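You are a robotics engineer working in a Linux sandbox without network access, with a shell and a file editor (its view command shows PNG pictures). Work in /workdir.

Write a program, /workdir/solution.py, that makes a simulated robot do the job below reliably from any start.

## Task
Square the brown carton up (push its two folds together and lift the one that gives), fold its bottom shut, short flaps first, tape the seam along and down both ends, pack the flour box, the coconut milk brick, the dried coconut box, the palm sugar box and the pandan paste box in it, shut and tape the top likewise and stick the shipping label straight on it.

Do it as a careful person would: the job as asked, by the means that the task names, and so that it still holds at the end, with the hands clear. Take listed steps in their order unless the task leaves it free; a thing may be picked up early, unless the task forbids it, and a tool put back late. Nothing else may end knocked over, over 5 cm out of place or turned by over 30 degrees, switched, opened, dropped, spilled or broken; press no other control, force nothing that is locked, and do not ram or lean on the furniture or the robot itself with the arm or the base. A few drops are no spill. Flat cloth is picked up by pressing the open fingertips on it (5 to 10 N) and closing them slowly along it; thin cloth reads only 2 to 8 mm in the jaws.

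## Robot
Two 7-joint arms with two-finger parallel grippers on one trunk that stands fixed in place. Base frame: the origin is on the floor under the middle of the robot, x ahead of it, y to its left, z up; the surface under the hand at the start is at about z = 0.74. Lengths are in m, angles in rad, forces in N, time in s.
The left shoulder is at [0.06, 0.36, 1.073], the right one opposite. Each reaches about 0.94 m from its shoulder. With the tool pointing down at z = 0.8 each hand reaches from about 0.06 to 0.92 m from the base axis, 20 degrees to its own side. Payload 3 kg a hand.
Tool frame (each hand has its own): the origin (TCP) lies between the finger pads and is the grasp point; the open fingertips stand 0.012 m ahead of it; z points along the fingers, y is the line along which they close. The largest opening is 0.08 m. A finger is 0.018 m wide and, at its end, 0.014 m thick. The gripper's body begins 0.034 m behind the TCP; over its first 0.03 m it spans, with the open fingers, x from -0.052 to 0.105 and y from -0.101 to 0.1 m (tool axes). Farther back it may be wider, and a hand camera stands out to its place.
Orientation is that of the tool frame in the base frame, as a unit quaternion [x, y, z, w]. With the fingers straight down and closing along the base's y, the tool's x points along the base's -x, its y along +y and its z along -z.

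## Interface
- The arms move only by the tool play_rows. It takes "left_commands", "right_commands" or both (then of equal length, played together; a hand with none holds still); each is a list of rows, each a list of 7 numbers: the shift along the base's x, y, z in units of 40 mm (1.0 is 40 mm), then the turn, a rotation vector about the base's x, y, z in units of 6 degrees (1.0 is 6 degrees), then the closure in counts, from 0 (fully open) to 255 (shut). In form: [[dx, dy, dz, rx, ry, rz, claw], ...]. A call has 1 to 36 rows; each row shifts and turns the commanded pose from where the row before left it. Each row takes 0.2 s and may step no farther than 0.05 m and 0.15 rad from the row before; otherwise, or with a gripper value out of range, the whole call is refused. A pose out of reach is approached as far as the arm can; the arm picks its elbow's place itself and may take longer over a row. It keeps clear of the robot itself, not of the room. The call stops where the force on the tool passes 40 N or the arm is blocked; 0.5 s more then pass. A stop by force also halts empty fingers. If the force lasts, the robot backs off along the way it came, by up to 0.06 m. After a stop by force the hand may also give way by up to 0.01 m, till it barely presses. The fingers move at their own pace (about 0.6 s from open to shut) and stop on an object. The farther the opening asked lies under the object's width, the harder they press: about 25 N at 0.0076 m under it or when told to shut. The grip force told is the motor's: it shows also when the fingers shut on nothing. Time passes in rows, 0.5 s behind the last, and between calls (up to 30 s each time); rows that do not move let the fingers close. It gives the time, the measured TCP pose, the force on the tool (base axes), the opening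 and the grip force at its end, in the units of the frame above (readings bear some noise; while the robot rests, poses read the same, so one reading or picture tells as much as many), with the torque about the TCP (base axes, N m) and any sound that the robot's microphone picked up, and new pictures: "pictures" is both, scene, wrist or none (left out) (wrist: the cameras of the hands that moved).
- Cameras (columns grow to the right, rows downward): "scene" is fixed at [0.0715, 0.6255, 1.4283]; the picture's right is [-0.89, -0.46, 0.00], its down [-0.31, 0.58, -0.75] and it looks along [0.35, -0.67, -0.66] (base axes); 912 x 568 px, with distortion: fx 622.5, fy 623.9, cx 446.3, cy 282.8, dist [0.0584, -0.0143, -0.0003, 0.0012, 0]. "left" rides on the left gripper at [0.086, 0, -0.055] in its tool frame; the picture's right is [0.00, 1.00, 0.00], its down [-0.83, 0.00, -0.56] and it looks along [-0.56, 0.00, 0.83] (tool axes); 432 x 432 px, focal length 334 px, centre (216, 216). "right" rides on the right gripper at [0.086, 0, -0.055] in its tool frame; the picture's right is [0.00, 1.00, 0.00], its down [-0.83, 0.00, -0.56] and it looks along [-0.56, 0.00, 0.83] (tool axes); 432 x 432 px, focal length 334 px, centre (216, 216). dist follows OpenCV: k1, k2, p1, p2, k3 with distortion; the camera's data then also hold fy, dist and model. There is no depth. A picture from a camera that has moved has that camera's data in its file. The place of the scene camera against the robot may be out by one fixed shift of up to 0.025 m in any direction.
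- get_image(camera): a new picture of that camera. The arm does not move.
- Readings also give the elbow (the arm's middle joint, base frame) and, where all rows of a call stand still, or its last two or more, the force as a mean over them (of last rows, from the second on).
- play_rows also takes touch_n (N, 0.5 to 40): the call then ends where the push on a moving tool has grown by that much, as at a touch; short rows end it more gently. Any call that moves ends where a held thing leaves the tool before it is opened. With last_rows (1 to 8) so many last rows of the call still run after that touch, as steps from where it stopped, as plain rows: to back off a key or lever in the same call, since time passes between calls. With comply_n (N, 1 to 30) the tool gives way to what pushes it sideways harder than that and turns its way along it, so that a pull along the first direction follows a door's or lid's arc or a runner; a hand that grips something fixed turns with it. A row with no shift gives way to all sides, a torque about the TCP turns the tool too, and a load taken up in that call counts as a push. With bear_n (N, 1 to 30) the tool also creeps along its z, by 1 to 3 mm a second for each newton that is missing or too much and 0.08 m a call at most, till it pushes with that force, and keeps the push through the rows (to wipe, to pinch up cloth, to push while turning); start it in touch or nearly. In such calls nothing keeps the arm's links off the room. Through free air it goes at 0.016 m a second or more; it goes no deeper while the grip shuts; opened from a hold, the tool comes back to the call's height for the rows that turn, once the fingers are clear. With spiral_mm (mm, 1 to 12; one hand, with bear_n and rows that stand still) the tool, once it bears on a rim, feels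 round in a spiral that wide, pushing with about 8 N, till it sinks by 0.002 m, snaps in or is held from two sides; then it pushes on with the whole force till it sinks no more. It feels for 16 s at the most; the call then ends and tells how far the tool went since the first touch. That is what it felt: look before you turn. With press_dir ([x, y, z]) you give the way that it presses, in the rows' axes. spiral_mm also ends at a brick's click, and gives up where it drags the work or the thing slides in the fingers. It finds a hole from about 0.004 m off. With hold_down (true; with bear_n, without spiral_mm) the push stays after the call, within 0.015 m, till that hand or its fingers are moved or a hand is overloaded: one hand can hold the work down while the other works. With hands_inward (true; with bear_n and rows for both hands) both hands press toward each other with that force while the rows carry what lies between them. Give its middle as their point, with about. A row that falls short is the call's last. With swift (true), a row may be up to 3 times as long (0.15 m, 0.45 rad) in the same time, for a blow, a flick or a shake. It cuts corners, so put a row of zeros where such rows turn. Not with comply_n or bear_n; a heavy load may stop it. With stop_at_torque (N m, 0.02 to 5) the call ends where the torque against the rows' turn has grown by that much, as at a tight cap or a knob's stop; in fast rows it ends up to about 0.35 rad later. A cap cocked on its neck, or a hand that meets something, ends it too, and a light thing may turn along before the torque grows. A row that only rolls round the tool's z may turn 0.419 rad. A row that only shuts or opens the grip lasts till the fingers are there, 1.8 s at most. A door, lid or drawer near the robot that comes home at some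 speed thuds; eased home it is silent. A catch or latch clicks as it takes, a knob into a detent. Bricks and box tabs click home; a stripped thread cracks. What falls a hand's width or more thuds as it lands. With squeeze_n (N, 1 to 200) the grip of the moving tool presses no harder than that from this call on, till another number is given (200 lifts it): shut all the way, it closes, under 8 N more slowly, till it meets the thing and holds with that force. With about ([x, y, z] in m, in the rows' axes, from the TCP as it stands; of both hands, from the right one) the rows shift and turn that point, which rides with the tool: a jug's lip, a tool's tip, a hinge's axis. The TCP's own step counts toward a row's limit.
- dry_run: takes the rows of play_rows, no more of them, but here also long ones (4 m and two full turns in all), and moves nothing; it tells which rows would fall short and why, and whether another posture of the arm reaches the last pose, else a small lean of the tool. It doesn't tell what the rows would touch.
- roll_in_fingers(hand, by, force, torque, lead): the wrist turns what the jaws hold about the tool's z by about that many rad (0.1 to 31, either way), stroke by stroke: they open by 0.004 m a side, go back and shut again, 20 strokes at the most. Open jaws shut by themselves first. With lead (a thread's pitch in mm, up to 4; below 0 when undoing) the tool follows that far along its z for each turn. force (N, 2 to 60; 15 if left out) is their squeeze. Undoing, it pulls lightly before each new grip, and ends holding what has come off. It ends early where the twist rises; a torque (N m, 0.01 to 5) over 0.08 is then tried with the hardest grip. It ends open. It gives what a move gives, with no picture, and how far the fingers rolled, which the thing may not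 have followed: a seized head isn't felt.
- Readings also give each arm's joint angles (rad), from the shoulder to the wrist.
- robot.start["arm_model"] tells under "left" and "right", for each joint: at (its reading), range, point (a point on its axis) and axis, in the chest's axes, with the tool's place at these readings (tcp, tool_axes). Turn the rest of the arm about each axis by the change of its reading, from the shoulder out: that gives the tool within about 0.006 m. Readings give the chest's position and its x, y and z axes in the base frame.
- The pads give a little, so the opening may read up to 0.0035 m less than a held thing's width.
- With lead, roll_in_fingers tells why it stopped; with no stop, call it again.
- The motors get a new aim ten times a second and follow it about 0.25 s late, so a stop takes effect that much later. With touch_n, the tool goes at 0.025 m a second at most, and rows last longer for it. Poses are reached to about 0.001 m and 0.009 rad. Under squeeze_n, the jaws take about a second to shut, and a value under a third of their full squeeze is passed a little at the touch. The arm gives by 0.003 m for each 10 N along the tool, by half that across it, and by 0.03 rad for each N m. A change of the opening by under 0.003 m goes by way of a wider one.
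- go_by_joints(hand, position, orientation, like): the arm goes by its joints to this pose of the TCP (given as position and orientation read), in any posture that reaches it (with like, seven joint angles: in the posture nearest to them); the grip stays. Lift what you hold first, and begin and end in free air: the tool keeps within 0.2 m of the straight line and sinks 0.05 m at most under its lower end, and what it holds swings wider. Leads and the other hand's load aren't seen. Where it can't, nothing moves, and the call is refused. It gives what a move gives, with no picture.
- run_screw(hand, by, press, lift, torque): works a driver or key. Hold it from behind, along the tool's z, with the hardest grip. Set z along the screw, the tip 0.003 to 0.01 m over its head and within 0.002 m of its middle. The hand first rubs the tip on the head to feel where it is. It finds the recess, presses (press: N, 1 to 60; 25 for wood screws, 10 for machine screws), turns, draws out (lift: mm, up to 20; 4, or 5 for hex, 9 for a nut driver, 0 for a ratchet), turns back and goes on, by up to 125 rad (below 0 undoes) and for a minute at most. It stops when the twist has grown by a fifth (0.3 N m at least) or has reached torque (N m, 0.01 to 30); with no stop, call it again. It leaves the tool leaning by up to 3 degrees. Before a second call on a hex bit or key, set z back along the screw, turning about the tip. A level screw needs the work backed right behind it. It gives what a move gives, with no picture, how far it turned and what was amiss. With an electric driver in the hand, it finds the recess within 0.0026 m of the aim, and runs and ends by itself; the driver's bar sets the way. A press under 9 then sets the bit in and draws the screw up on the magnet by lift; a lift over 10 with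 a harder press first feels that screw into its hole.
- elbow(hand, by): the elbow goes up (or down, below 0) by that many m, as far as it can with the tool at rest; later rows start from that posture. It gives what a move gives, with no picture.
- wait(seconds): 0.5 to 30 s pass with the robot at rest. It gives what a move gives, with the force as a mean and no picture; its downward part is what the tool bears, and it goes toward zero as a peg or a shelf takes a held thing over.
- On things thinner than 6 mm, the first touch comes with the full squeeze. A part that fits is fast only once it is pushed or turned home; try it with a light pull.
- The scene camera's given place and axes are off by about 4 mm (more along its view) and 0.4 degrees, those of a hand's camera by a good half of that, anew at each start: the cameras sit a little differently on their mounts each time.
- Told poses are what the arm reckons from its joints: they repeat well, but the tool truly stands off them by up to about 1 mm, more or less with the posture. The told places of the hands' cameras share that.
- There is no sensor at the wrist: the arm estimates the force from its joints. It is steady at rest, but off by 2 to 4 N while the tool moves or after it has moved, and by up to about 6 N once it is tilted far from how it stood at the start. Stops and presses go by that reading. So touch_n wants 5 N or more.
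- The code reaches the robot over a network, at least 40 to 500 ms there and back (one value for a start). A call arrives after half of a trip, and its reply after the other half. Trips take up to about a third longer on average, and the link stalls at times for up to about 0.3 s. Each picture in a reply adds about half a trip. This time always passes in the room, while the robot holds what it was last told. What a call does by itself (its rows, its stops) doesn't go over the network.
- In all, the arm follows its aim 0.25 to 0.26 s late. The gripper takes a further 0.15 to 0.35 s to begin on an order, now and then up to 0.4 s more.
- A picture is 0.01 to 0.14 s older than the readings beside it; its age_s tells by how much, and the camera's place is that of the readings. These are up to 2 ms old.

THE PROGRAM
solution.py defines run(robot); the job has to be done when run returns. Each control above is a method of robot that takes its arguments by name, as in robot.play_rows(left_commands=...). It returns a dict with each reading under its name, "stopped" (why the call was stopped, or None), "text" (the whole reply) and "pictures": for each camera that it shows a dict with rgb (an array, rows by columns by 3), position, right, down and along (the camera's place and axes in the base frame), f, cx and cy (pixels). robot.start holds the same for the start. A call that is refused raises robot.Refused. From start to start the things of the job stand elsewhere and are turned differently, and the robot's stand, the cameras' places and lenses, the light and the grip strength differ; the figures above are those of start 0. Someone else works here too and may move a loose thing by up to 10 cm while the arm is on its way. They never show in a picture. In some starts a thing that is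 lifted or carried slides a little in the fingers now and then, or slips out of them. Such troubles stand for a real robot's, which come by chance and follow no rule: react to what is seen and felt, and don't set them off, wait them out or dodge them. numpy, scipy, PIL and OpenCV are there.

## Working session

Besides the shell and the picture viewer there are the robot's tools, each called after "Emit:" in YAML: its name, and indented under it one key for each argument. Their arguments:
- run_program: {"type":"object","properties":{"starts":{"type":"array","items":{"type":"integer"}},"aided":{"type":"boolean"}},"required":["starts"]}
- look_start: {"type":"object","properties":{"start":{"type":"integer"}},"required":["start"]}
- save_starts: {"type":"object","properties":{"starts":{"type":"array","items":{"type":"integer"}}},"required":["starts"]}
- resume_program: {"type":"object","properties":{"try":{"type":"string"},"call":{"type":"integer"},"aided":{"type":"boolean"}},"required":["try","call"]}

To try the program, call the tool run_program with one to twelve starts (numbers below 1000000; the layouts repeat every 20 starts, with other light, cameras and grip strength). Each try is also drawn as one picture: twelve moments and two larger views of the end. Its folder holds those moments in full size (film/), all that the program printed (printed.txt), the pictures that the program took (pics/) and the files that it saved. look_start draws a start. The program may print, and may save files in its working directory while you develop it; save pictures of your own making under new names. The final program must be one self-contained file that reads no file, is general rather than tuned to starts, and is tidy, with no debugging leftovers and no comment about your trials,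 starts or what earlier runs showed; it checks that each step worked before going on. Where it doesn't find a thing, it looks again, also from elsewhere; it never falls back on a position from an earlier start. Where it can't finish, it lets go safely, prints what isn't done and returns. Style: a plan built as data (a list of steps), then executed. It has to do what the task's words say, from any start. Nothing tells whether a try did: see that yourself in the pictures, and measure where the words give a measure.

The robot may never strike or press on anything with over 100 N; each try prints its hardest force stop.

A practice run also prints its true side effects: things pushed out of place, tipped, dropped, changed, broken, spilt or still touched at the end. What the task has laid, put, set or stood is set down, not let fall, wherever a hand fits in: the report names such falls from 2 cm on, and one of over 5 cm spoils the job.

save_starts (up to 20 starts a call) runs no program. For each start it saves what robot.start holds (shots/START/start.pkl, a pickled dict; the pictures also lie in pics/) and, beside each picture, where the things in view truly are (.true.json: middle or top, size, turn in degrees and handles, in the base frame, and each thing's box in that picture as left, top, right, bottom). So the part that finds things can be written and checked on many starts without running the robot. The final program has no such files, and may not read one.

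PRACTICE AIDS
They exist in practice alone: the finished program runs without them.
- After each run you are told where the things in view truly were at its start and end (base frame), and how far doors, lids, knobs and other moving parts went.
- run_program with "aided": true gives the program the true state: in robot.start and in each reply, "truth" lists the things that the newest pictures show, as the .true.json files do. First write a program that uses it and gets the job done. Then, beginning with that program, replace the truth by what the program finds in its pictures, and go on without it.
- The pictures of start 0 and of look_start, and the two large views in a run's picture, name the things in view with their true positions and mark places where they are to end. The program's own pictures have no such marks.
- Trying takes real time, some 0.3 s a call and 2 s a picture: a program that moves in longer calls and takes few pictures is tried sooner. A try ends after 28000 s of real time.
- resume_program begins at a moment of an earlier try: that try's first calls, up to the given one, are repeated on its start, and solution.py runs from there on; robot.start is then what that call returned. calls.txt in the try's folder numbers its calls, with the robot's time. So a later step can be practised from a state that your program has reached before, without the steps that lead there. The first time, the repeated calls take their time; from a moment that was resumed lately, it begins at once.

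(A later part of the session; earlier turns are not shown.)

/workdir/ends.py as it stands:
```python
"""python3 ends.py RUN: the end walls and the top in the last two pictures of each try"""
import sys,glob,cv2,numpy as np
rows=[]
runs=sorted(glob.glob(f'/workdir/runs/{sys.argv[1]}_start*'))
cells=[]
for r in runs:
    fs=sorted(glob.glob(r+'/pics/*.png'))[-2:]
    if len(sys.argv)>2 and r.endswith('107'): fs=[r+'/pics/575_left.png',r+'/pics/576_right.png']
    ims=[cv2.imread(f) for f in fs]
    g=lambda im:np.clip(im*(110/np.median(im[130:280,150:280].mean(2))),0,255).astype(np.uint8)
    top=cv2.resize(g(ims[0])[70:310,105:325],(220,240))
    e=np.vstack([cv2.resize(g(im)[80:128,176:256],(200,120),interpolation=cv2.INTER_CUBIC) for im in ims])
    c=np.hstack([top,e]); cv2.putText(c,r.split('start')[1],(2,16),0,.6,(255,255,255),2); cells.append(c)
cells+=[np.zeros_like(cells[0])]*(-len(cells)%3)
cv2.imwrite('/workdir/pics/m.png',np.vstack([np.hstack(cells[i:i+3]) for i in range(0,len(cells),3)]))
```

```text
truly, at the start (base frame, m): brown carton middle [0.456, -0.053, 0.742], turned -80.0 degrees; flour box middle [0.497, 0.225, 0.76], turned -72.0 degrees; brown carton inside top [0.412, -0.06, 0.828], turned -80.0 degrees; coconut milk brick middle [0.385, 0.15, 0.758], turned 106.0 degrees; dried coconut box middle [0.651, 0.03, 0.759], turned 95.0 degrees; palm sugar box middle [0.682, -0.292, 0.757], turned -72.0 degrees; pandan paste box middle [0.609, 0.131, 0.757], turned -15.0 degrees; shipping label middle [0.61, 0.242, 0.815], turned -85.0 degrees; brown carton back top flap middle [0.576, -0.205, 0.752], turned to 0.0 degrees (shut 90.0, open 0.0); brown carton back wall middle [0.484, -0.22, 0.752], turned to 178.0 degrees (shut 90.0, open 0.0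); brown carton back bottom flap middle [0.391, -0.236, 0.752], turned to 0.0 degrees (shut 90.0, open 0.0); label feeder middle [0.636, 0.244, 0.777], turned -85.0 degrees; red tape gun middle [0.549, -0.454, 0.769], turned 6.0 degrees; brown carton front top flap middle [0.548, -0.037, 0.742], turned to 0.0 degrees (shut 90.0, open 0.0); carton leaflet middle [0.832, -0.135, 0.873], turned -90.0 degrees; brown carton left top flap middle [0.538, -0.003, 0.749], turned to 0.0 degrees (shut 90.0, open 0.0)
truly, at the end (base frame, m): brown carton middle [0.546, -0.064, 0.792], turned -48.0 degrees; shipping label middle [0.518, -0.1, 0.845], turned -138.0 degrees; wooden pusher middle [0.503, 0.375, 0.781], turned -90.0 degrees; red tape gun middle [0.546, -0.451, 0.769], turned 6.0 degrees; brown carton right top flap middle [0.534, -0.181, 0.839], turned to 89.9 degrees (shut 90.0, open 0.0); brown carton back top flap middle [0.449, -0.151, 0.843], turned to 89.9 degrees (shut 90.0, open 0.0); brown carton back wall middle [0.417, -0.18, 0.792], turned to 90.1 degrees (shut 90.0, open 0.0); brown carton right wall middle [0.563, -0.213, 0.792], turned to 89.9 degrees (shut 90.0, open 0.0); label feeder middle [0.636, 0.244, 0.777], turned -85.0 degrees; brown carton front top flap middle [0.514, -0.093, 0.843], turned to 90.2 degrees (shut 90.0, open 0.0); brown carton left top flap middle [0.429, -0.063, 0.839], turned to 89.9 degrees (shut 90.0, open 0.0); red checked napkin middle [0.505, -0.714, 0.763], its own corners [[0.505, -0.619, 0.741], [0.605, -0.677, 0.741], [0.535, -0.764, 0.744], [0.415, -0.698, 0.741]], 19% lying open
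truly, parts that move: brown carton back top flap turns from 90 (shut) to 0 (open) degrees: 0 at the start, 0 to 90.3 on the way, 89.9 at the end; brown carton back wall turns from 90 (shut) to 0 (open) degrees: 178 at the start, 46.8 to 178 on the way, 90.1 at the end; brown carton back bottom flap turns from 90 (shut) to 0 (open) degrees: 0 at the start, 0 to 90.3 on the way, 90 at the end; brown carton front top flap turns from 90 (shut) to 0 (open) degrees: 0 at the start, -1.2 to 90.3 on the way, 90.2 at the end; brown carton left top flap turns from 90 (shut) to 0 (open) degrees: 0 at the start, 0 to 102.7 on the way, 89.9 at the end; brown carton front bottom flap turns from 90 (shut) to 0 (open) degrees: 0 at the start, 0 to 90.3 on the way, 90 at the end; brown carton left bottom flap turns from 90 (shut) to 0 (open) degrees: 0 at the start, 0 to 112.5 on the way, 89.7 at the end; brown carton left wall turns from 90 (shut) to 0 (open) degrees: 2 at the start, 2 to 133.2 on the way, 89.9 at the end

start 171: the program ran to its end; ended at 1496 s after 488 calls; force stops 0; side effects: none; picture: runs/084_start171/film.png
truly, at the start (base frame, m): brown carton middle [0.453, -0.093, 0.742], turned -82.0 degrees; flour box middle [0.471, 0.083, 0.76], turned 179.0 degrees; brown carton inside top [0.409, -0.099, 0.828], turned -82.0 degrees; coconut milk brick middle [0.412, 0.171, 0.758], turned -177.0 degrees; dried coconut box middle [0.667, -0.128, 0.759], turned 86.0 degrees; palm sugar box middle [0.673, -0.341, 0.757], turned -172.0 degrees; pandan paste box middle [0.545, 0.182, 0.757], turned -120.0 degrees; shipping label middle [0.694, 0.182, 0.815], turned -116.0 degrees; brown carton back wall middle [0.477, -0.261, 0.752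], turned to 178.0 degrees (shut 90.0, open 0.0); brown carton back top flap middle [0.57, -0.247, 0.752], turned to 0.0 degrees (shut 90.0, open 0.0); brown carton back bottom flap middle [0.384, -0.274, 0.752], turned to 0.0 degrees (shut 90.0, open 0.0); label feeder middle [0.717, 0.171, 0.777], turned -116.0 degrees; red tape gun middle [0.49, -0.512, 0.769], turned 7.0 degrees; wooden pusher middle [0.503, 0.325, 0.781], turned -90.0 degrees; brown carton front top flap middle [0.546, -0.079, 0.742], turned to 0.0 degrees (shut 90.0, open 0.0); brown carton front bottom flap middle [0.36, -0.106, 0.742], turned to 0.0 degrees (shut 90.0, open 0.0)
truly, at the end (base frame, m): brown carton middle [0.545, -0.065, 0.792], turned -49.0 degrees; shipping label middle [0.518, -0.097, 0.845], turned -139.0 degrees; wooden pusher middle [0.503, 0.325, 0.781], turned -90.0 degrees; red tape gun middle [0.494, -0.512, 0.769], turned 8.0 degrees; brown carton right top flap middle [0.532, -0.181, 0.839], turned to 89.9 degrees (shut 90.0, open 0.0); brown carton back top flap middle [0.447, -0.151, 0.843], turned to 89.8 degrees (shut 90.0, open 0.0); brown carton back wall middle [0.415, -0.179, 0.792], turned to 90.1 degrees (shut 90.0, open 0.0); brown carton right wall middle [0.56, -0.214, 0.792], turned to 89.9 degrees (shut 90.0, open 0.0); brown carton front top flap middle [0.513, -0.093, 0.843], turned to 90.2 degrees (shut 90.0, open 0.0); grater frame middle [0.573, 0.56, 0.812], turned -90.0 degrees; brown carton left top flap middle [0.428, -0.063, 0.839], turned to 89.9 degrees (shut 90.0, open 0.0)
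truly, parts that move: brown carton back wall turns from 90 (shut) to 0 (open) degrees: 178 at the start, 47.1 to 178 on the way, 90.1 at the end; brown carton back top flap turns from 90 (shut) to 0 (open) degrees: 0 at the start, 0 to 90.3 on the way, 89.8 at the end; brown carton back bottom flap turns from 90 (shut) to 0 (open) degrees: 0 at the start, 0 to 90.3 on the way, 90 at the end; brown carton front top flap turns from 90 (shut) to 0 (open) degrees: 0 at the start, -1.4 to 90.3 on the way, 90.2 at the end; brown carton front bottom flap turns from 90 (shut) to 0 (open) degrees: 0 at the start, 0 to 90.3 on the way, 90 at the end; brown carton left bottom flap turns from 90 (shut) to 0 (open) degrees: 0 at the start, 0 to 109 on the way, 89.7 at the end; brown carton left wall turns from 90 (shut) to 0 (open) degrees: 2 at the start, 2 to 132.9 on the way, 89.9 at the end; brown carton left top flap turns from 90 (shut) to 0 (open) degrees: 0 at the start, 0 to 101.7 on the way, 89.9 at the end

start 173: the program ran to its end; ended at 1579 s after 515 calls; force stops 0; side effects: none; picture: runs/084_start173/film.png
truly, at the start (base frame, m): brown carton middle [0.529, -0.065, 0.742], turned -95.0 degrees; flour box middle [0.435, 0.137, 0.76], turned -23.0 degrees; brown carton inside top [0.484, -0.062, 0.828], turned -95.0 degrees; coconut milk brick middle [0.435, 0.283, 0.758], turned -148.0 degrees; dried coconut box middle [0.732, 0.083, 0.759], turned -84.0 degrees; palm sugar box middle [0.717, -0.248, 0.757], turned 24.0 degrees; pandan paste box middle [0.538, 0.247, 0.757], turned -115.0 degrees; shipping label middle [0.634, 0.242, 0.815], turned -94.0 degrees; brown carton back top flap middle [0.608, -0.243, 0.752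], turned to 0.0 degrees (shut 90.0, open 0.0); brown carton back wall middle [0.514, -0.235, 0.752], turned to 178.0 degrees (shut 90.0, open 0.0); brown carton right top flap middle [0.601, -0.277, 0.745], turned to -0.0 degrees (shut 90.0, open 0.0); brown carton right wall middle [0.511, -0.27, 0.745], turned to 2.0 degrees (shut 90.0, open 0.0); brown carton back bottom flap middle [0.421, -0.227, 0.752], turned to 0.0 degrees (shut 90.0, open 0.0); label feeder middle [0.66, 0.24, 0.777], turned -94.0 degrees; brown carton front top flap middle [0.622, -0.073, 0.742], turned to 0.0 degrees (shut 90.0, open 0.0); brown carton right bottom flap middle [0.421, -0.262, 0.745], turned to -0.0 degrees (shut 90.0, open 0.0)
truly, at the end (base frame, m): brown carton middle [0.542, -0.06, 0.792], turned -48.0 degrees; shipping label middle [0.512, -0.094, 0.845], turned -138.0 degrees; crank handle middle [0.44, 0.426, 0.753], turned 0.0 degrees; wooden pusher middle [0.553, 0.375, 0.781], turned -90.0 degrees; red tape gun middle [0.566, -0.452, 0.769], turned 15.0 degrees; brown carton right top flap middle [0.53, -0.176, 0.839], turned to 89.9 degrees (shut 90.0, open 0.0); brown carton back top flap middle [0.445, -0.146, 0.843], turned to 89.9 degrees (shut 90.0, open 0.0); thumb nut middle [0.413, 0.523, 0.754], turned 90.0 degrees; brown carton back wall middle [0.413, -0.175, 0.792], turned to 90.1 degrees (shut 90.0, open 0.0); brown carton right wall middle [0.558, -0.209, 0.792], turned to 89.9 degrees (shut 90.0, open 0.0); thumb nut middle [0.413, 0.585, 0.754], turned 90.0 degrees; label feeder middle [0.66, 0.24, 0.777], turned -94.0 degrees; brown carton front top flap middle [0.51, -0.088, 0.843], turned to 90.2 degrees (shut 90.0, open 0.0); brown carton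 left top flap middle [0.425, -0.059, 0.839], turned to 89.9 degrees (shut 90.0, open 0.0); brown carton back bottom flap middle [0.445, -0.146, 0.742], turned to 90.0 degrees (shut 90.0, open 0.0); pinned roller middle [0.494, 0.62, 0.763], turned -180.0 degrees
truly, parts that move: brown carton back top flap turns from 90 (shut) to 0 (open) degrees: 0 at the start, 0 to 90.3 on the way, 89.9 at the end; brown carton back wall turns from 90 (shut) to 0 (open) degrees: 178 at the start, 46.9 to 178 on the way, 90.1 at the end; brown carton right top flap turns from 90 (shut) to 0 (open) degrees: -0 at the start, -2.5 to 103.9 on the way, 89.9 at the end; brown carton right wall turns from 90 (shut) to 0 (open) degrees: 2 at the start, 2 to 133.1 on the way, 89.9 at the end; brown carton back bottom flap turns from 90 (shut) to 0 (open) degrees: 0 at the start, 0 to 90.3 on the way, 90 at the end; brown carton front top flap turns from 90 (shut) to 0 (open) degrees: 0 at the start, -0.8 to 90.3 on the way, 90.2 at the end; brown carton right bottom flap turns from 90 (shut) to 0 (open) degrees: -0 at the start, -0 to 111 on the way, 89.7 at the end; brown carton front bottom flap turns from 90 (shut) to 0 (open) degrees: 0 at the start, 0 to 90.3 on the way, 90 at the end
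pack the flour box: stopped in row 10 (left hand): the held thing left the tool
pack the pandan paste box: stopped in row 8 (left hand): the held thing left the tool

start 176: the program ran to its end; ended at 1531 s after 470 calls; force stops 0; side effects: none; picture: runs/084_start176/film.png
truly, at the start (base frame, m): flour box middle [0.407, 0.086, 0.76], turned 8.0 degrees; brown carton inside top [0.392, -0.099, 0.828], turned -92.0 degrees; coconut milk brick middle [0.363, 0.185, 0.758], turned 46.0 degrees; dried coconut box middle [0.614, -0.023, 0.759], turned -104.0 degrees; palm sugar box middle [0.621, -0.345, 0.757], turned 18.0 degrees; pandan paste box middle [0.324, 0.29, 0.757], turned 13.0 degrees; shipping label middle [0.688, 0.117, 0.815], turned -51.0 degrees; label feeder middle [0.708, 0.133, 0.777], turned -51.0 degrees; brown carton back top flap middle [0.525, -0.273, 0.752], turned to 0.0 degrees (shut 90.0, open 0.0); brown carton right top flap middle [0.52, -0.308, 0.745], turned to -0.0 degrees (shut 90.0, open 0.0); carton leaflet middle [0.777, -0.179, 0.873], turned -90.0 degrees; brown carton back wall middle [0.431, -0.27, 0.752], turned to 178.0 degrees (shut 90.0, open 0.0); brown carton right wall middle [0.43, -0.305, 0.745], turned to 2.0 degrees (shut 90.0, open 0.0); wooden pusher middle [0.453, 0.325, 0.781], turned -90.0 degrees; red tape gun middle [0.454, -0.485, 0.769], turned 9.0 degrees; brown carton front top flap middle [0.53, -0.103, 0.742], turned to 0.0 degrees (shut 90.0, open 0.0)
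truly, at the end (base frame, m): brown carton middle [0.507, -0.063, 0.792], turned -49.0 degrees; flour box middle [0.391, -0.043, 0.767], turned 42.0 degrees; shipping label middle [0.475, -0.093, 0.845], turned -138.0 degrees; wooden pusher middle [0.453, 0.325, 0.781], turned -90.0 degrees; red tape gun middle [0.453, -0.483, 0.769], turned 10.0 degrees; crank handle middle [0.341, 0.376, 0.753], turned 0.0 degrees; brown carton right top flap middle [0.494, -0.18, 0.839], turned to 89.9 degrees (shut 90.0, open 0.0); brown carton back top flap middle [0.409, -0.15, 0.843], turned to 89.9 degrees (shut 90.0, open 0.0); thumb nut middle [0.313, 0.473, 0.754], turned 90.0 degrees; brown carton right wall middle [0.522, -0.212, 0.792], turned to 89.9 degrees (shut 90.0, open 0.0); brown carton back wall middle [0.377, -0.178, 0.792], turned to 90.1 degrees (shut 90.0, open 0.0); thumb nut middle [0.313, 0.535, 0.754], turned 90.0 degrees; grater frame middle [0.523, 0.56, 0.812], turned -90.0 degrees; pinned roller middle [0.394, 0.57, 0.763], turned 180.0 degrees; brown carton front top flap middle [0.475, -0.092, 0.843], turned to 90.2 degrees (shut 90.0, open 0.0); bearing block middle [0.318, 0.605, 0.762], turned -90.0 degrees
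truly, parts that move: brown carton back top flap turns from 90 (shut) to 0 (open) degrees: 0 at the start, 0 to 90.3 on the way, 89.9 at the end; brown carton right top flap turns from 90 (shut) to 0 (open) degrees: -0 at the start, -1.5 to 106.8 on the way, 89.9 at the end; brown carton back wall turns from 90 (shut) to 0 (open) degrees: 178 at the start, 47.1 to 178 on the way, 90.1 at the end; brown carton right wall turns from 90 (shut) to 0 (open) degrees: 2 at the start, 2 to 132.9 on the way, 89.9 at the end; brown carton front top flap turns from 90 (shut) to 0 (open) degrees: 0 at the start, -0.4 to 90.3 on the way, 90.2 at the end; brown carton left wall turns from 90 (shut) to 0 (open) degrees: 2 at the start, 2 to 118.8 on the way, 89.9 at the end; brown carton left bottom flap turns from 90 (shut) to 0 (open) degrees: 0 at the start, 0 to 111.8 on the way, 89.7 at the end; brown carton front bottom flap turns from 90 (shut) to 0 (open) degrees: 0 at the start, 0 to 90.3 on the way, 90 at the end

start 177: the program ran to its end; ended at 1363 s after 473 calls; force stops 0; side effects: none; picture: runs/084_start177/film.png
truly, at the start (base frame, m): brown carton middle [0.393, -0.054, 0.742], turned -89.0 degrees; flour box middle [0.337, 0.182, 0.76], turned -13.0 degrees; brown carton inside top [0.349, -0.055, 0.828], turned -89.0 degrees; coconut milk brick middle [0.341, 0.321, 0.758], turned 39.0 degrees; dried coconut box middle [0.596, -0.058, 0.759], turned 99.0 degrees; palm sugar box middle [0.581, -0.235, 0.757], turned -80.0 degrees; pandan paste box middle [0.465, 0.214, 0.757], turned -90.0 degrees; shipping label middle [0.567, 0.262, 0.815], turned -63.0 degrees; label feeder middle [0.59, 0.274, 0.777], turned -63.0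 degrees; brown carton back top flap middle [0.489, -0.223, 0.752], turned to 0.0 degrees (shut 90.0, open 0.0); wooden pusher middle [0.453, 0.375, 0.781], turned -90.0 degrees; brown carton front top flap middle [0.487, -0.053, 0.742], turned to 0.0 degrees (shut 90.0, open 0.0); brown carton left top flap middle [0.483, -0.018, 0.749], turned to 0.0 degrees (shut 90.0, open 0.0); brown carton right top flap middle [0.486, -0.258, 0.745], turned to -0.0 degrees (shut 90.0, open 0.0); brown carton back wall middle [0.396, -0.224, 0.752], turned to 178.0 degrees (shut 90.0, open 0.0); carton leaflet middle [0.774, -0.145, 0.873], turned -89.0 degrees
truly, at the end (base frame, m): brown carton middle [0.495, -0.063, 0.792], turned -49.0 degrees; shipping label middle [0.462, -0.092, 0.845], turned -139.0 degrees; wooden pusher middle [0.453, 0.375, 0.781], turned -90.0 degrees; red tape gun middle [0.493, -0.409, 0.769], turned 19.0 degrees; brown carton right top flap middle [0.481, -0.179, 0.839], turned to 89.9 degrees (shut 90.0, open 0.0); crank handle middle [0.34, 0.426, 0.753], turned 0.0 degrees; brown carton back top flap middle [0.396, -0.148, 0.843], turned to 90.0 degrees (shut 90.0, open 0.0); brown carton right wall middle [0.509, -0.212, 0.792], turned to 89.9 degrees (shut 90.0, open 0.0); brown carton back wall middle [0.364, -0.177, 0.792], turned to 90.1 degrees (shut 90.0, open 0.0); thumb nut middle [0.313, 0.523, 0.754], turned 90.0 degrees; brown carton front top flap middle [0.462, -0.091, 0.843], turned to 90.2 degrees (shut 90.0, open 0.0); thumb nut middle [0.313, 0.585, 0.754], turned 90.0 degrees; grater frame middle [0.523, 0.61, 0.812], turned -90.0 degrees; red checked napkin middle [0.455, -0.714, 0.763], its own corners [[0.455, -0.619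, 0.741], [0.555, -0.677, 0.741], [0.485, -0.764, 0.744], [0.365, -0.698, 0.741]], 19% lying open; brown carton left top flap middle [0.378, -0.06, 0.839], turned to 89.9 degrees (shut 90.0, open 0.0); pinned roller middle [0.394, 0.62, 0.763], turned -180.0 degrees
truly, parts that move: brown carton back top flap turns from 90 (shut) to 0 (open) degrees: 0 at the start, 0 to 90.3 on the way, 90 at the end; brown carton front top flap turns from 90 (shut) to 0 (open) degrees: 0 at the start, -0.8 to 90.3 on the way, 90.2 at the end; brown carton left top flap turns from 90 (shut) to 0 (open) degrees: 0 at the start, 0 to 105.3 on the way, 89.9 at the end; brown carton right top flap turns from 90 (shut) to 0 (open) degrees: -0 at the start, -1.5 to 107.3 on the way, 89.9 at the end; brown carton back wall turns from 90 (shut) to 0 (open) degrees: 178 at the start, 46.6 to 178 on the way, 90.1 at the end; brown carton left wall turns from 90 (shut) to 0 (open) degrees: 2 at the start, 2 to 119 on the way, 89.9 at the end; brown carton back bottom flap turns from 90 (shut) to 0 (open) degrees: 0 at the start, 0 to 90.3 on the way, 90 at the end; brown carton right wall turns from 90 (shut) to 0 (open) degrees: 2 at the start, 2 to 133.4 on the way, 89.9 at the end

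start 160: the program ran to its end; ended at 1578 s after 598 calls; force stops 0; side effects: none; picture: runs/084_start160/film.png
truly, at the start (base frame, m): brown carton middle [0.381, 0.005, 0.742], turned -93.0 degrees; flour box middle [0.418, 0.195, 0.76], turned -4.0 degrees; brown carton inside top [0.336, 0.007, 0.828], turned -93.0 degrees; coconut milk brick middle [0.331, 0.293, 0.758], turned -34.0 degrees; dried coconut box middle [0.582, -0.023, 0.759], turned -81.0 degrees; palm sugar box middle [0.592, -0.244, 0.757], turned -92.0 degrees; pandan paste box middle [0.42, 0.302, 0.757], turned 89.0 degrees; shipping label middle [0.65, 0.249, 0.815], turned -60.0 degrees; brown carton back top flap middle [0.465, -0.17, 0.752], turned to 0.0 degrees (shut 90.0, open 0.0); brown carton back wall middle [0.371, -0.165, 0.752], turned to 178.0 degrees (shut 90.0, open 0.0); brown carton front top flap middle [0.475, -0.001, 0.742], turned to 0.0 degrees (shut 90.0, open 0.0); brown carton back bottom flap middle [0.278, -0.16, 0.752], turned to 0.0 degrees (shut 90.0, open 0.0); brown carton left top flap middle [0.473, 0.035, 0.749], turned to 0.0 degrees (shut 90.0, open 0.0); brown carton left wall middle [0.383, 0.04, 0.749], turned to 2.0 degrees (shut 90.0, open 0.0); wooden pusher middle [0.453, 0.425, 0.781], turned -90.0 degrees; red tape gun middle [0.521, -0.385, 0.769], turned -2.0 degrees
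truly, at the end (base frame, m): brown carton middle [0.505, -0.032, 0.792], turned -49.0 degrees; shipping label middle [0.48, -0.067, 0.845], turned -138.0 degrees; red tape gun middle [0.519, -0.383, 0.769], turned 0.0 degrees; crank handle middle [0.341, 0.476, 0.753], turned 0.0 degrees; brown carton right top flap middle [0.492, -0.148, 0.839], turned to 89.9 degrees (shut 90.0, open 0.0); brown carton back top flap middle [0.407, -0.118, 0.843], turned to 89.9 degrees (shut 90.0, open 0.0); brown carton right wall middle [0.52, -0.181, 0.792], turned to 90.0 degrees (shut 90.0, open 0.0); brown carton back wall middle [0.374, -0.147, 0.792], turned to 90.0 degrees (shut 90.0, open 0.0); red checked napkin middle [0.455, -0.664, 0.763], its own corners [[0.455, -0.57, 0.741], [0.555, -0.627, 0.741], [0.484, -0.714, 0.744], [0.364, -0.649, 0.741]], 19% lying open; label feeder middle [0.673, 0.262, 0.777], turned -60.0 degrees; brown carton front top flap middle [0.472, -0.061, 0.843], turned to 90.2 degrees (shut 90.0, open 0.0); brown carton left top flap middle [0.388, -0.03, 0.839], turned to 89.9 degrees (shut 90.0, open 0.0); brown carton left wall middle [0.359, 0.002, 0.792], turned to 90.0 degrees (shut 90.0, open 0.0)
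truly, parts that move: brown carton back top flap turns from 90 (shut) to 0 (open) degrees: 0 at the start, -0.3 to 90.3 on the way, 89.9 at the end; brown carton back wall turns from 90 (shut) to 0 (open) degrees: 178 at the start, 47.3 to 178 on the way, 90 at the end; brown carton front top flap turns from 90 (shut) to 0 (open) degrees: 0 at the start, -0.1 to 90.3 on the way, 90.2 at the end; brown carton back bottom flap turns from 90 (shut) to 0 (open) degrees: 0 at the start, 0 to 90.3 on the way, 90 at the end; brown carton left top flap turns from 90 (shut) to 0 (open) degrees: 0 at the start, 0 to 102.9 on the way, 89.9 at the end; brown carton left wall turns from 90 (shut) to 0 (open) degrees: 2 at the start, 2 to 132.7 on the way, 90 at the end; brown carton left bottom flap turns from 90 (shut) to 0 (open) degrees: 0 at the start, 0 to 110.9 on the way, 89.7 at the end; brown carton front bottom flap turns from 90 (shut) to 0 (open) degrees: 0 at the start, 0 to 90.3 on the way, 90 at the end
pack the flour box: stopped in row 10 (left hand): the held thing left the tool
pack the coconut milk brick: something is in the way of the coconut milk brick
pack the coconut milk brick: stopped in row 22 (left hand): the held thing left the tool
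pack the coconut milk brick: stopped in row 10 (left hand): the held thing left the tool
pack the palm sugar box: something is in the way of the palm sugar box

start 163: the program ran to its end; ended at 1392 s after 483 calls; force stops 0; side effects: none; picture: runs/084_start163/film.png
truly, at the start (base frame, m): brown carton middle [0.433, -0.05, 0.742], turned -90.0 degrees; flour box middle [0.314, 0.239, 0.76], turned -96.0 degrees; brown carton inside top [0.388, -0.05, 0.828], turned -90.0 degrees; coconut milk brick middle [0.622, 0.135, 0.758], turned 12.0 degrees; dried coconut box middle [0.621, -0.005, 0.759], turned -92.0 degrees; palm sugar box middle [0.613, -0.292, 0.757], turned 107.0 degrees; pandan paste box middle [0.458, 0.262, 0.757], turned -138.0 degrees; shipping label middle [0.553, 0.24, 0.815], turned -90.0 degrees; label feeder middle [0.579, 0.24, 0.777], turned -90.0 degrees; wooden pusher middle [0.453, 0.375, 0.781], turned -90.0 degrees; brown carton back top flap middle [0.527, -0.22, 0.752], turned to 0.0 degrees (shut 90.0, open 0.0); crank handle middle [0.34, 0.426, 0.753], turned 0.0 degrees; brown carton back wall middle [0.433, -0.22, 0.752], turned to 178.0 degrees (shut 90.0, open 0.0); grater frame middle [0.523, 0.61, 0.812], turned -90.0 degrees; brown carton front top flap middle [0.527, -0.05, 0.742], turned to 0.0 degrees (shut 90.0, open 0.0); carton leaflet middle [0.782, -0.135, 0.873], turned -90.0 degrees
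truly, at the end (base frame, m): brown carton middle [0.506, -0.062, 0.792], turned -48.0 degrees; shipping label middle [0.476, -0.095, 0.845], turned -138.0 degrees; wooden pusher middle [0.453, 0.375, 0.781], turned -90.0 degrees; red tape gun middle [0.469, -0.472, 0.769], turned 11.0 degrees; crank handle middle [0.34, 0.426, 0.753], turned 0.0 degrees; brown carton right top flap middle [0.493, -0.179, 0.839], turned to 89.9 degrees (shut 90.0, open 0.0); brown carton back top flap middle [0.408, -0.15, 0.843], turned to 89.9 degrees (shut 90.0, open 0.0); label feeder middle [0.579, 0.24, 0.777], turned -90.0 degrees; brown carton right wall middle [0.522, -0.211, 0.792], turned to 89.9 degrees (shut 90.0, open 0.0); brown carton back wall middle [0.376, -0.178, 0.792], turned to 90.1 degrees (shut 90.0, open 0.0); brown carton front top flap middle [0.473, -0.091, 0.843], turned to 90.2 degrees (shut 90.0, open 0.0); grater frame middle [0.523, 0.61, 0.812], turned -90.0 degrees; brown carton left top flap middle [0.388, -0.062, 0.839], turned to 89.9 degrees (shut 90.0, open 0.0); red checked napkin middle [0.455, -0.714, 0.763], its own corners [[0.455, -0.619, 0.741], [0.555, -0.677, 0.741], [0.485, -0.764, 0.744], [0.365, -0.698, 0.741]], 19% lying open
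truly, parts that move: brown carton back top flap turns from 90 (shut) to 0 (open) degrees: 0 at the start, 0 to 90.3 on the way, 89.9 at the end; brown carton back wall turns from 90 (shut) to 0 (open) degrees: 178 at the start, 47.2 to 178 on the way, 90.1 at the end; brown carton front top flap turns from 90 (shut) to 0 (open) degrees: 0 at the start, -1.8 to 90.3 on the way, 90.2 at the end; brown carton back bottom flap turns from 90 (shut) to 0 (open) degrees: 0 at the start, 0 to 90.3 on the way, 90 at the end; brown carton left wall turns from 90 (shut) to 0 (open) degrees: 2 at the start, 2 to 132.8 on the way, 89.9 at the end; brown carton front bottom flap turns from 90 (shut) to 0 (open) degrees: 0 at the start, 0 to 90.3 on the way, 90 at the end; brown carton left bottom flap turns from 90 (shut) to 0 (open) degrees: 0 at the start, 0 to 111.8 on the way, 89.7 at the end; brown carton left top flap turns from 90 (shut) to 0 (open) degrees: 0 at the start, -19.4 to 106.4 on the way, 89.9 at the end

start 166: the program ran to its end; ended at 1362 s after 496 calls; force stops 0; side effects: none; picture: runs/084_start166/film.png
truly, at the start (base frame, m): brown carton middle [0.433, -0.05, 0.742], turned -90.0 degrees; flour box middle [0.414, 0.133, 0.76], turned 173.0 degrees; brown carton inside top [0.388, -0.05, 0.828], turned -90.0 degrees; dried coconut box middle [0.621, -0.005, 0.759], turned -92.0 degrees; palm sugar box middle [0.621, -0.245, 0.757], turned -87.0 degrees; pandan paste box middle [0.406, 0.226, 0.757], turned 31.0 degrees; shipping label middle [0.553, 0.24, 0.815], turned -90.0 degrees; label feeder middle [0.579, 0.24, 0.777], turned -90.0 degrees; wooden pusher middle [0.453, 0.375, 0.781], turned -90.0 degrees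; brown carton back top flap middle [0.527, -0.22, 0.752], turned to 0.0 degrees (shut 90.0, open 0.0); brown carton back wall middle [0.433, -0.22, 0.752], turned to 178.0 degrees (shut 90.0, open 0.0); brown carton right top flap middle [0.523, -0.255, 0.745], turned to -0.0 degrees (shut 90.0, open 0.0); brown carton right wall middle [0.433, -0.255, 0.745], turned to 2.0 degrees (shut 90.0, open 0.0); press leaflet middle [0.792, -0.195, 1.383], turned -90.0 degrees; brown carton left top flap middle [0.523, -0.015, 0.749], turned to 0.0 degrees (shut 90.0, open 0.0); brown carton left wall middle [0.433, -0.015, 0.749], turned to 2.0 degrees (shut 90.0, open 0.0)
truly, at the end (base frame, m): brown carton middle [0.507, -0.065, 0.792], turned -49.0 degrees; shipping label middle [0.479, -0.099, 0.845], turned -139.0 degrees; wooden pusher middle [0.453, 0.375, 0.781], turned -90.0 degrees; red tape gun middle [0.462, -0.481, 0.769], turned 10.0 degrees; crank handle middle [0.34, 0.426, 0.753], turned 0.0 degrees; brown carton right top flap middle [0.493, -0.181, 0.839], turned to 89.9 degrees (shut 90.0, open 0.0); brown carton back top flap middle [0.409, -0.151, 0.843], turned to 89.9 degrees (shut 90.0, open 0.0); label feeder middle [0.578, 0.24, 0.777], turned -90.0 degrees; brown carton right wall middle [0.522, -0.214, 0.792], turned to 89.9 degrees (shut 90.0, open 0.0); brown carton back wall middle [0.376, -0.18, 0.792], turned to 90.1 degrees (shut 90.0, open 0.0); thumb nut middle [0.313, 0.523, 0.754], turned 90.0 degrees; brown carton front top flap middle [0.474, -0.094, 0.843], turned to 90.2 degrees (shut 90.0, open 0.0); grater frame middle [0.523, 0.61, 0.812], turned -90.0 degrees; brown carton left top flap middle [0.39, -0.063, 0.839], turned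 to 89.9 degrees (shut 90.0, open 0.0); red checked napkin middle [0.455, -0.714, 0.763], its own corners [[0.455, -0.619, 0.741], [0.555, -0.677, 0.741], [0.485, -0.764, 0.744], [0.365, -0.698, 0.741]], 19% lying open
truly, parts that move: brown carton back top flap turns from 90 (shut) to 0 (open) degrees: 0 at the start, 0 to 90.3 on the way, 89.9 at the end; brown carton back wall turns from 90 (shut) to 0 (open) degrees: 178 at the start, 47 to 178 on the way, 90.1 at the end; brown carton right top flap turns from 90 (shut) to 0 (open) degrees: -0 at the start, -1.2 to 105.4 on the way, 89.9 at the end; brown carton right wall turns from 90 (shut) to 0 (open) degrees: 2 at the start, 2 to 133 on the way, 89.9 at the end; brown carton left top flap turns from 90 (shut) to 0 (open) degrees: 0 at the start, 0 to 105.2 on the way, 89.9 at the end; brown carton left wall turns from 90 (shut) to 0 (open) degrees: 2 at the start, 2 to 133 on the way, 89.9 at the end; brown carton back bottom flap turns from 90 (shut) to 0 (open) degrees: 0 at the start, 0 to 90.3 on the way, 90 at the end; brown carton front bottom flap turns from 90 (shut) to 0 (open) degrees: 0 at the start, 0 to 90.3 on the way, 90 at the end
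pack the coconut milk brick: something is in the way of the coconut milk brick

start 170: the program ran to its end; ended at 1627 s after 508 calls; force stops 0; side effects: none; picture: runs/084_start170/film.png
truly, at the start (base frame, m): flour box middle [0.351, 0.126, 0.76], turned 179.0 degrees; brown carton inside top [0.338, -0.055, 0.828], turned -79.0 degrees; coconut milk brick middle [0.302, 0.239, 0.758], turned -61.0 degrees; dried coconut box middle [0.591, 0.019, 0.759], turned -94.0 degrees; palm sugar box middle [0.633, -0.125, 0.757], turned -95.0 degrees; pandan paste box middle [0.496, 0.25, 0.757], turned -80.0 degrees; shipping label middle [0.58, 0.18, 0.815], turned -100.0 degrees; brown carton back top flap middle [0.507, -0.194, 0.752], turned to 0.0 degrees (shut 90.0, open 0.0); brown carton right top flap middle [0.51, -0.229, 0.745], turned to -0.0 degrees (shut 90.0, open 0.0); carton leaflet middle [0.783, -0.136, 0.873], turned -90.0 degrees; brown carton back wall middle [0.415, -0.212, 0.752], turned to 178.0 degrees (shut 90.0, open 0.0); brown carton right wall middle [0.422, -0.247, 0.745], turned to 2.0 degrees (shut 90.0, open 0.0); label feeder middle [0.605, 0.176, 0.777], turned -100.0 degrees; wooden pusher middle [0.453, 0.375, 0.781], turned -90.0 degrees; red tape gun middle [0.491, -0.453, 0.769], turned 17.0 degrees; brown carton front top flap middle [0.474, -0.027, 0.742], turned to 0.0 degrees (shut 90.0, open 0.0)
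truly, at the end (base frame, m): brown carton middle [0.517, -0.064, 0.792], turned -48.0 degrees; shipping label middle [0.489, -0.095, 0.845], turned -138.0 degrees; wooden pusher middle [0.453, 0.375, 0.781], turned -90.0 degrees; red tape gun middle [0.497, -0.458, 0.769], turned 17.0 degrees; crank handle middle [0.341, 0.426, 0.753], turned 0.0 degrees; brown carton right top flap middle [0.504, -0.18, 0.839], turned to 89.9 degrees (shut 90.0, open 0.0); brown carton back top flap middle [0.419, -0.151, 0.843], turned to 89.9 degrees (shut 90.0, open 0.0); brown carton right wall middle [0.533, -0.213, 0.792], turned to 89.9 degrees (shut 90.0, open 0.0); brown carton back wall middle [0.387, -0.18, 0.792], turned to 90.1 degrees (shut 90.0, open 0.0); thumb nut middle [0.313, 0.523, 0.754], turned 90.0 degrees; label feeder middle [0.608, 0.176, 0.777], turned -101.0 degrees; brown carton front top flap middle [0.484, -0.093, 0.843], turned to 90.2 degrees (shut 90.0, open 0.0); thumb nut middle [0.313, 0.585, 0.754], turned 90.0 degrees; grater frame middle [0.523, 0.61, 0.812], turned -90.0 degrees; brown carton left top flap middle [0.399, -0.063, 0.839], turned to 89.9 degrees (shut 90.0, open 0.0); brown carton back bottom flap middle [0.419, -0.151, 0.742], turned to 90.0 degrees (shut 90.0, open 0.0)
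truly, parts that move: brown carton back top flap turns from 90 (shut) to 0 (open) degrees: 0 at the start, 0 to 90.3 on the way, 89.9 at the end; brown carton right top flap turns from 90 (shut) to 0 (open) degrees: -0 at the start, -1.5 to 107.2 on the way, 89.9 at the end; brown carton back wall turns from 90 (shut) to 0 (open) degrees: 178 at the start, 46.7 to 178 on the way, 90.1 at the end; brown carton right wall turns from 90 (shut) to 0 (open) degrees: 2 at the start, 2 to 133.3 on the way, 89.9 at the end; brown carton front top flap turns from 90 (shut) to 0 (open) degrees: 0 at the start, -0.9 to 90.3 on the way, 90.2 at the end; brown carton back bottom flap turns from 90 (shut) to 0 (open) degrees: 0 at the start, 0 to 90.3 on the way, 90 at the end; brown carton left wall turns from 90 (shut) to 0 (open) degrees: 2 at the start, 2 to 119 on the way, 89.9 at the end; brown carton left top flap turns from 90 (shut) to 0 (open) degrees: 0 at the start, 0 to 104.3 on the way, 89.9 at the end
pack the pandan paste box: the fingers have missed the pandan paste box
```

```bash
cd /workdir; cmp solution.py bak/083/final.py && echo same; python3 chk.py 084; python3 ends.py 084; ls -la pics/m.png pics/m2.png
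```

```text
same
-rw-r--r-- 1 agent agent 1483507 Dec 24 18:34 pics/m.png
-rw-r--r-- 1 agent agent 2227635 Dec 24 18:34 pics/m2.png
```

View /workdir/pics/m2.png

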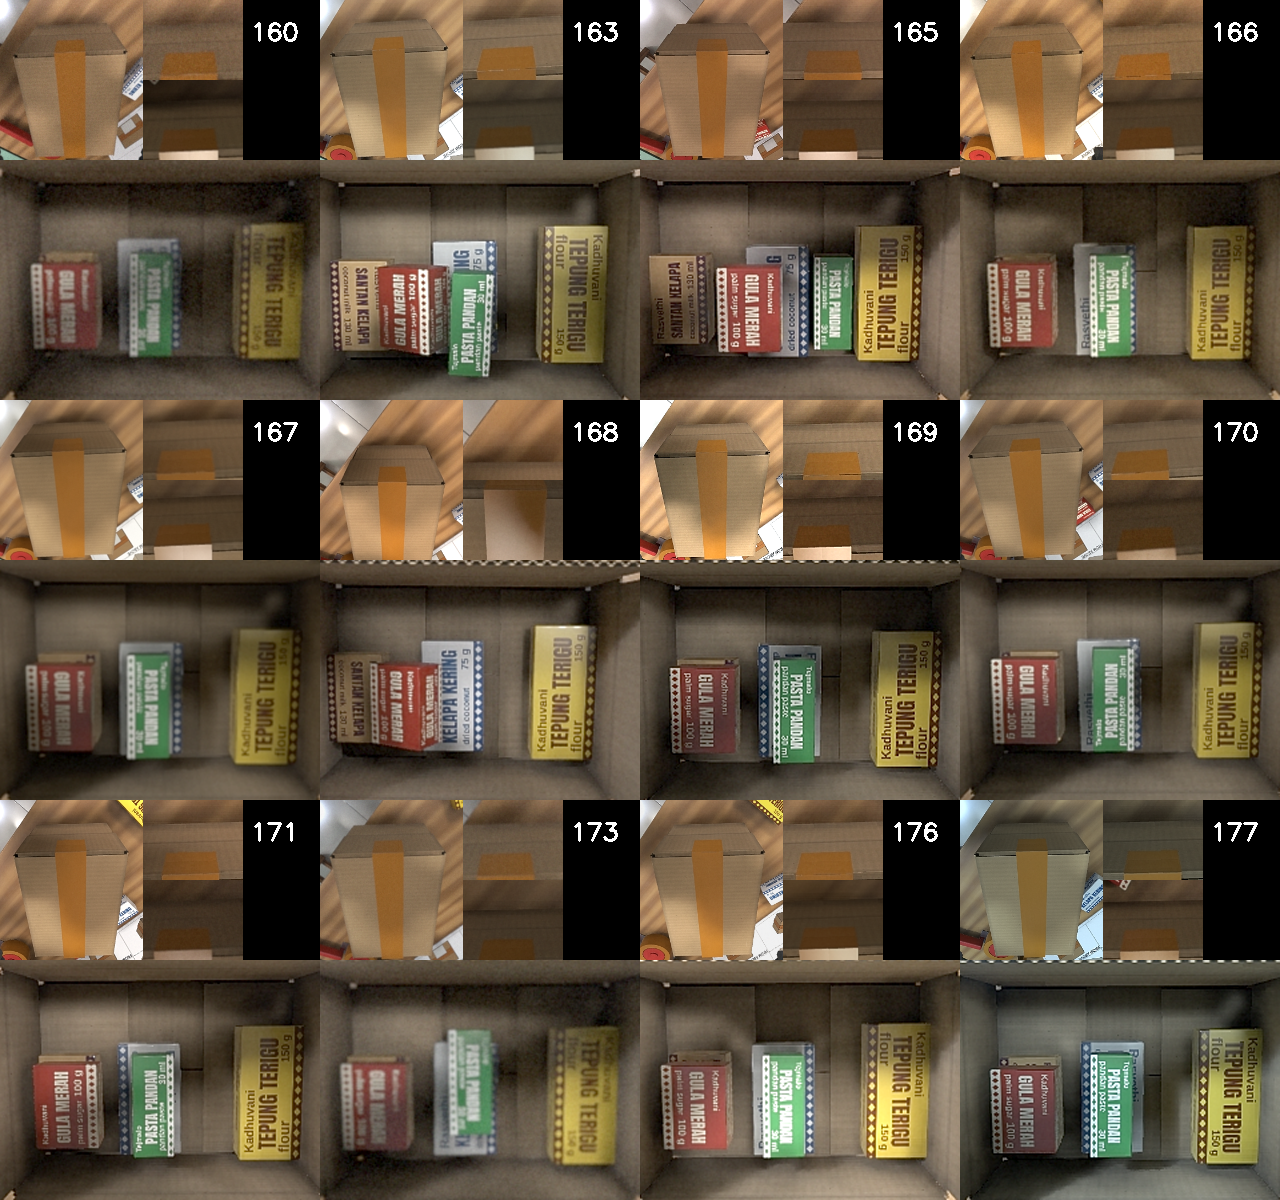

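View /workdir/pics/m.png

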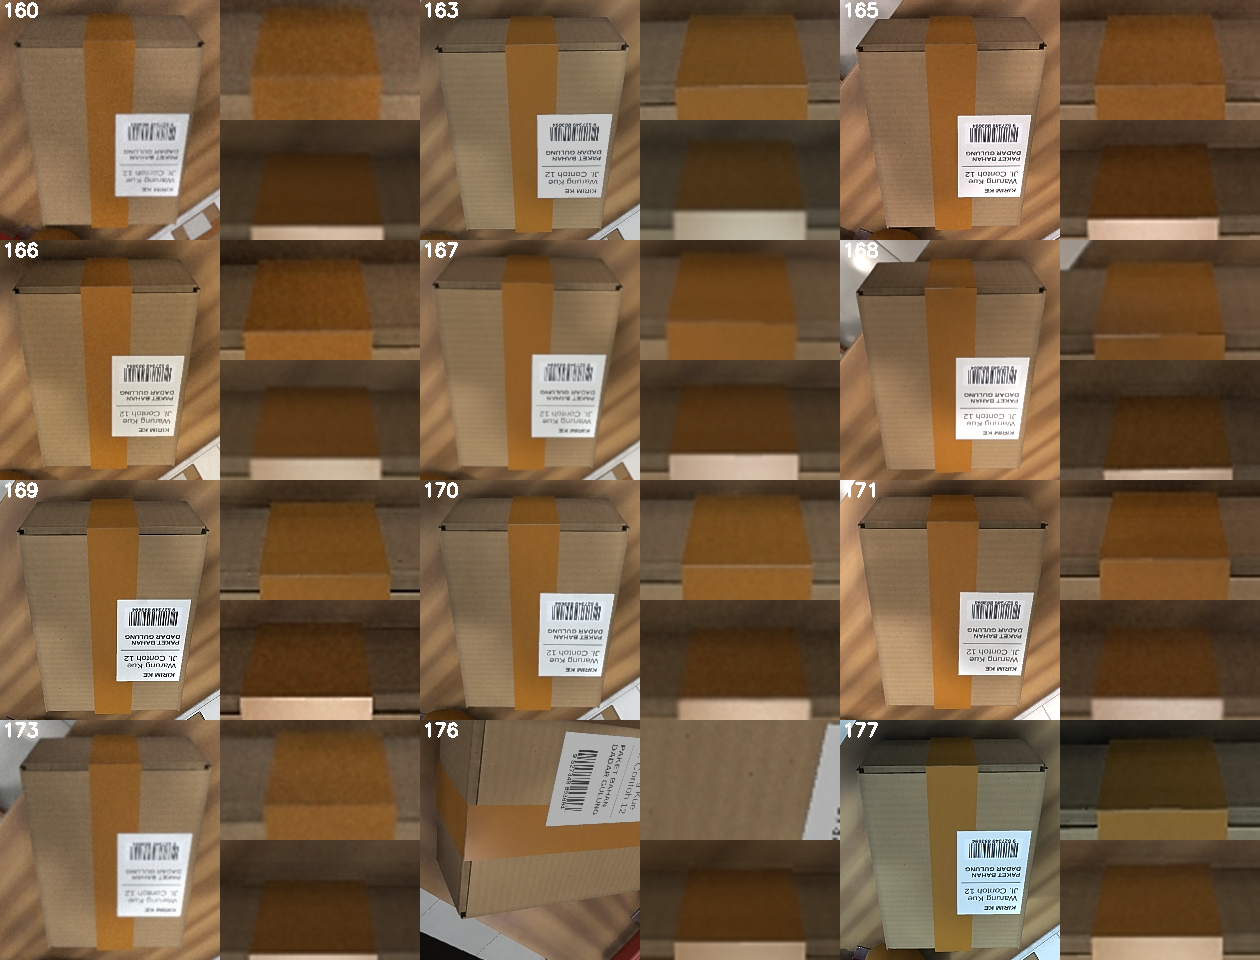

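```bash
cd /workdir; cat chk.py; echo -----; cat ends.py; ls tries 2>/dev/null | tail -30
```

```text
import sys,glob,cv2,json,os,numpy as np
cells=[]
g=lambda im:np.clip(im*(110/np.median(im[130:280,150:280].mean(2))),0,255).astype(np.uint8)
for r in sorted(glob.glob(f'/workdir/runs/{sys.argv[1]}_start*')):
    fs=[f for f in sorted(glob.glob(r+'/pics/*.png'),key=lambda f:int(os.path.basename(f).split('_')[0])) if '000_' not in f]
    n=[int(os.path.basename(f).split('_')[0]) for f in fs]; J=[json.load(open(f[:-4]+'.json')) for f in fs]
    k=next(i for i in range(1,len(fs)) if n[i]-n[i-1]>32 and 'left' in fs[i] and 'right' in fs[i+1] and 'left' in fs[i-1])
    ins=[i for i,j in enumerate(J) if abs(j['position'][2]-1.172)<.006 and j['along'][2]<-.98][-1]
    ims=[g(cv2.imread(fs[i])) for i in (k,k+1)]
    a=cv2.resize(ims[0][40:330,85:345],(143,160)); e=np.vstack([cv2.resize(im[60:140,166:266],(100,80),interpolation=cv2.INTER_CUBIC) for im in ims])
    im=cv2.imread(fs[ins])[126:306,96:336]; im=np.clip((im/255.)**.7*255*1.1,0,255).astype(np.uint8)
    c=np.vstack([np.hstack([a,e,np.zeros((160,77,3),np.uint8)]),cv2.resize(im,(320,240),interpolation=cv2.INTER_CUBIC)]); cv2.putText(c,r.split('start')[1],(250,40),0,.8,(255,255,255),2); cells.append(c)
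cells+=[np.zeros_like(cells[0])]*(-len(cells)%4)
cv2.imwrite('/workdir/pics/m2.png',np.vstack([np.hstack(cells[i:i+4]) for i in range(0,len(cells),4)]))
-----
"""python3 ends.py RUN: the end walls and the top in the last two pictures of each try"""
import sys,glob,cv2,numpy as np
rows=[]
runs=sorted(glob.glob(f'/workdir/runs/{sys.argv[1]}_start*'))
cells=[]
for r in runs:
    fs=sorted(glob.glob(r+'/pics/*.png'))[-2:]
    if len(sys.argv)>2 and r.endswith('107'): fs=[r+'/pics/575_left.png',r+'/pics/576_right.png']
    ims=[cv2.imread(f) for f in fs]
    g=lambda im:np.clip(im*(110/np.median(im[130:280,150:280].mean(2))),0,255).astype(np.uint8)
    top=cv2.resize(g(ims[0])[70:310,105:325],(220,240))
    e=np.vstack([cv2.resize(g(im)[80:128,176:256],(200,120),interpolation=cv2.INTER_CUBIC) for im in ims])
    c=np.hstack([top,e]); cv2.putText(c,r.split('start')[1],(2,16),0,.6,(255,255,255),2); cells.append(c)
cells+=[np.zeros_like(cells[0])]*(-len(cells)%3)
cv2.imwrite('/workdir/pics/m.png',np.vstack([np.hstack(cells[i:i+3]) for i in range(0,len(cells),3)]))
```

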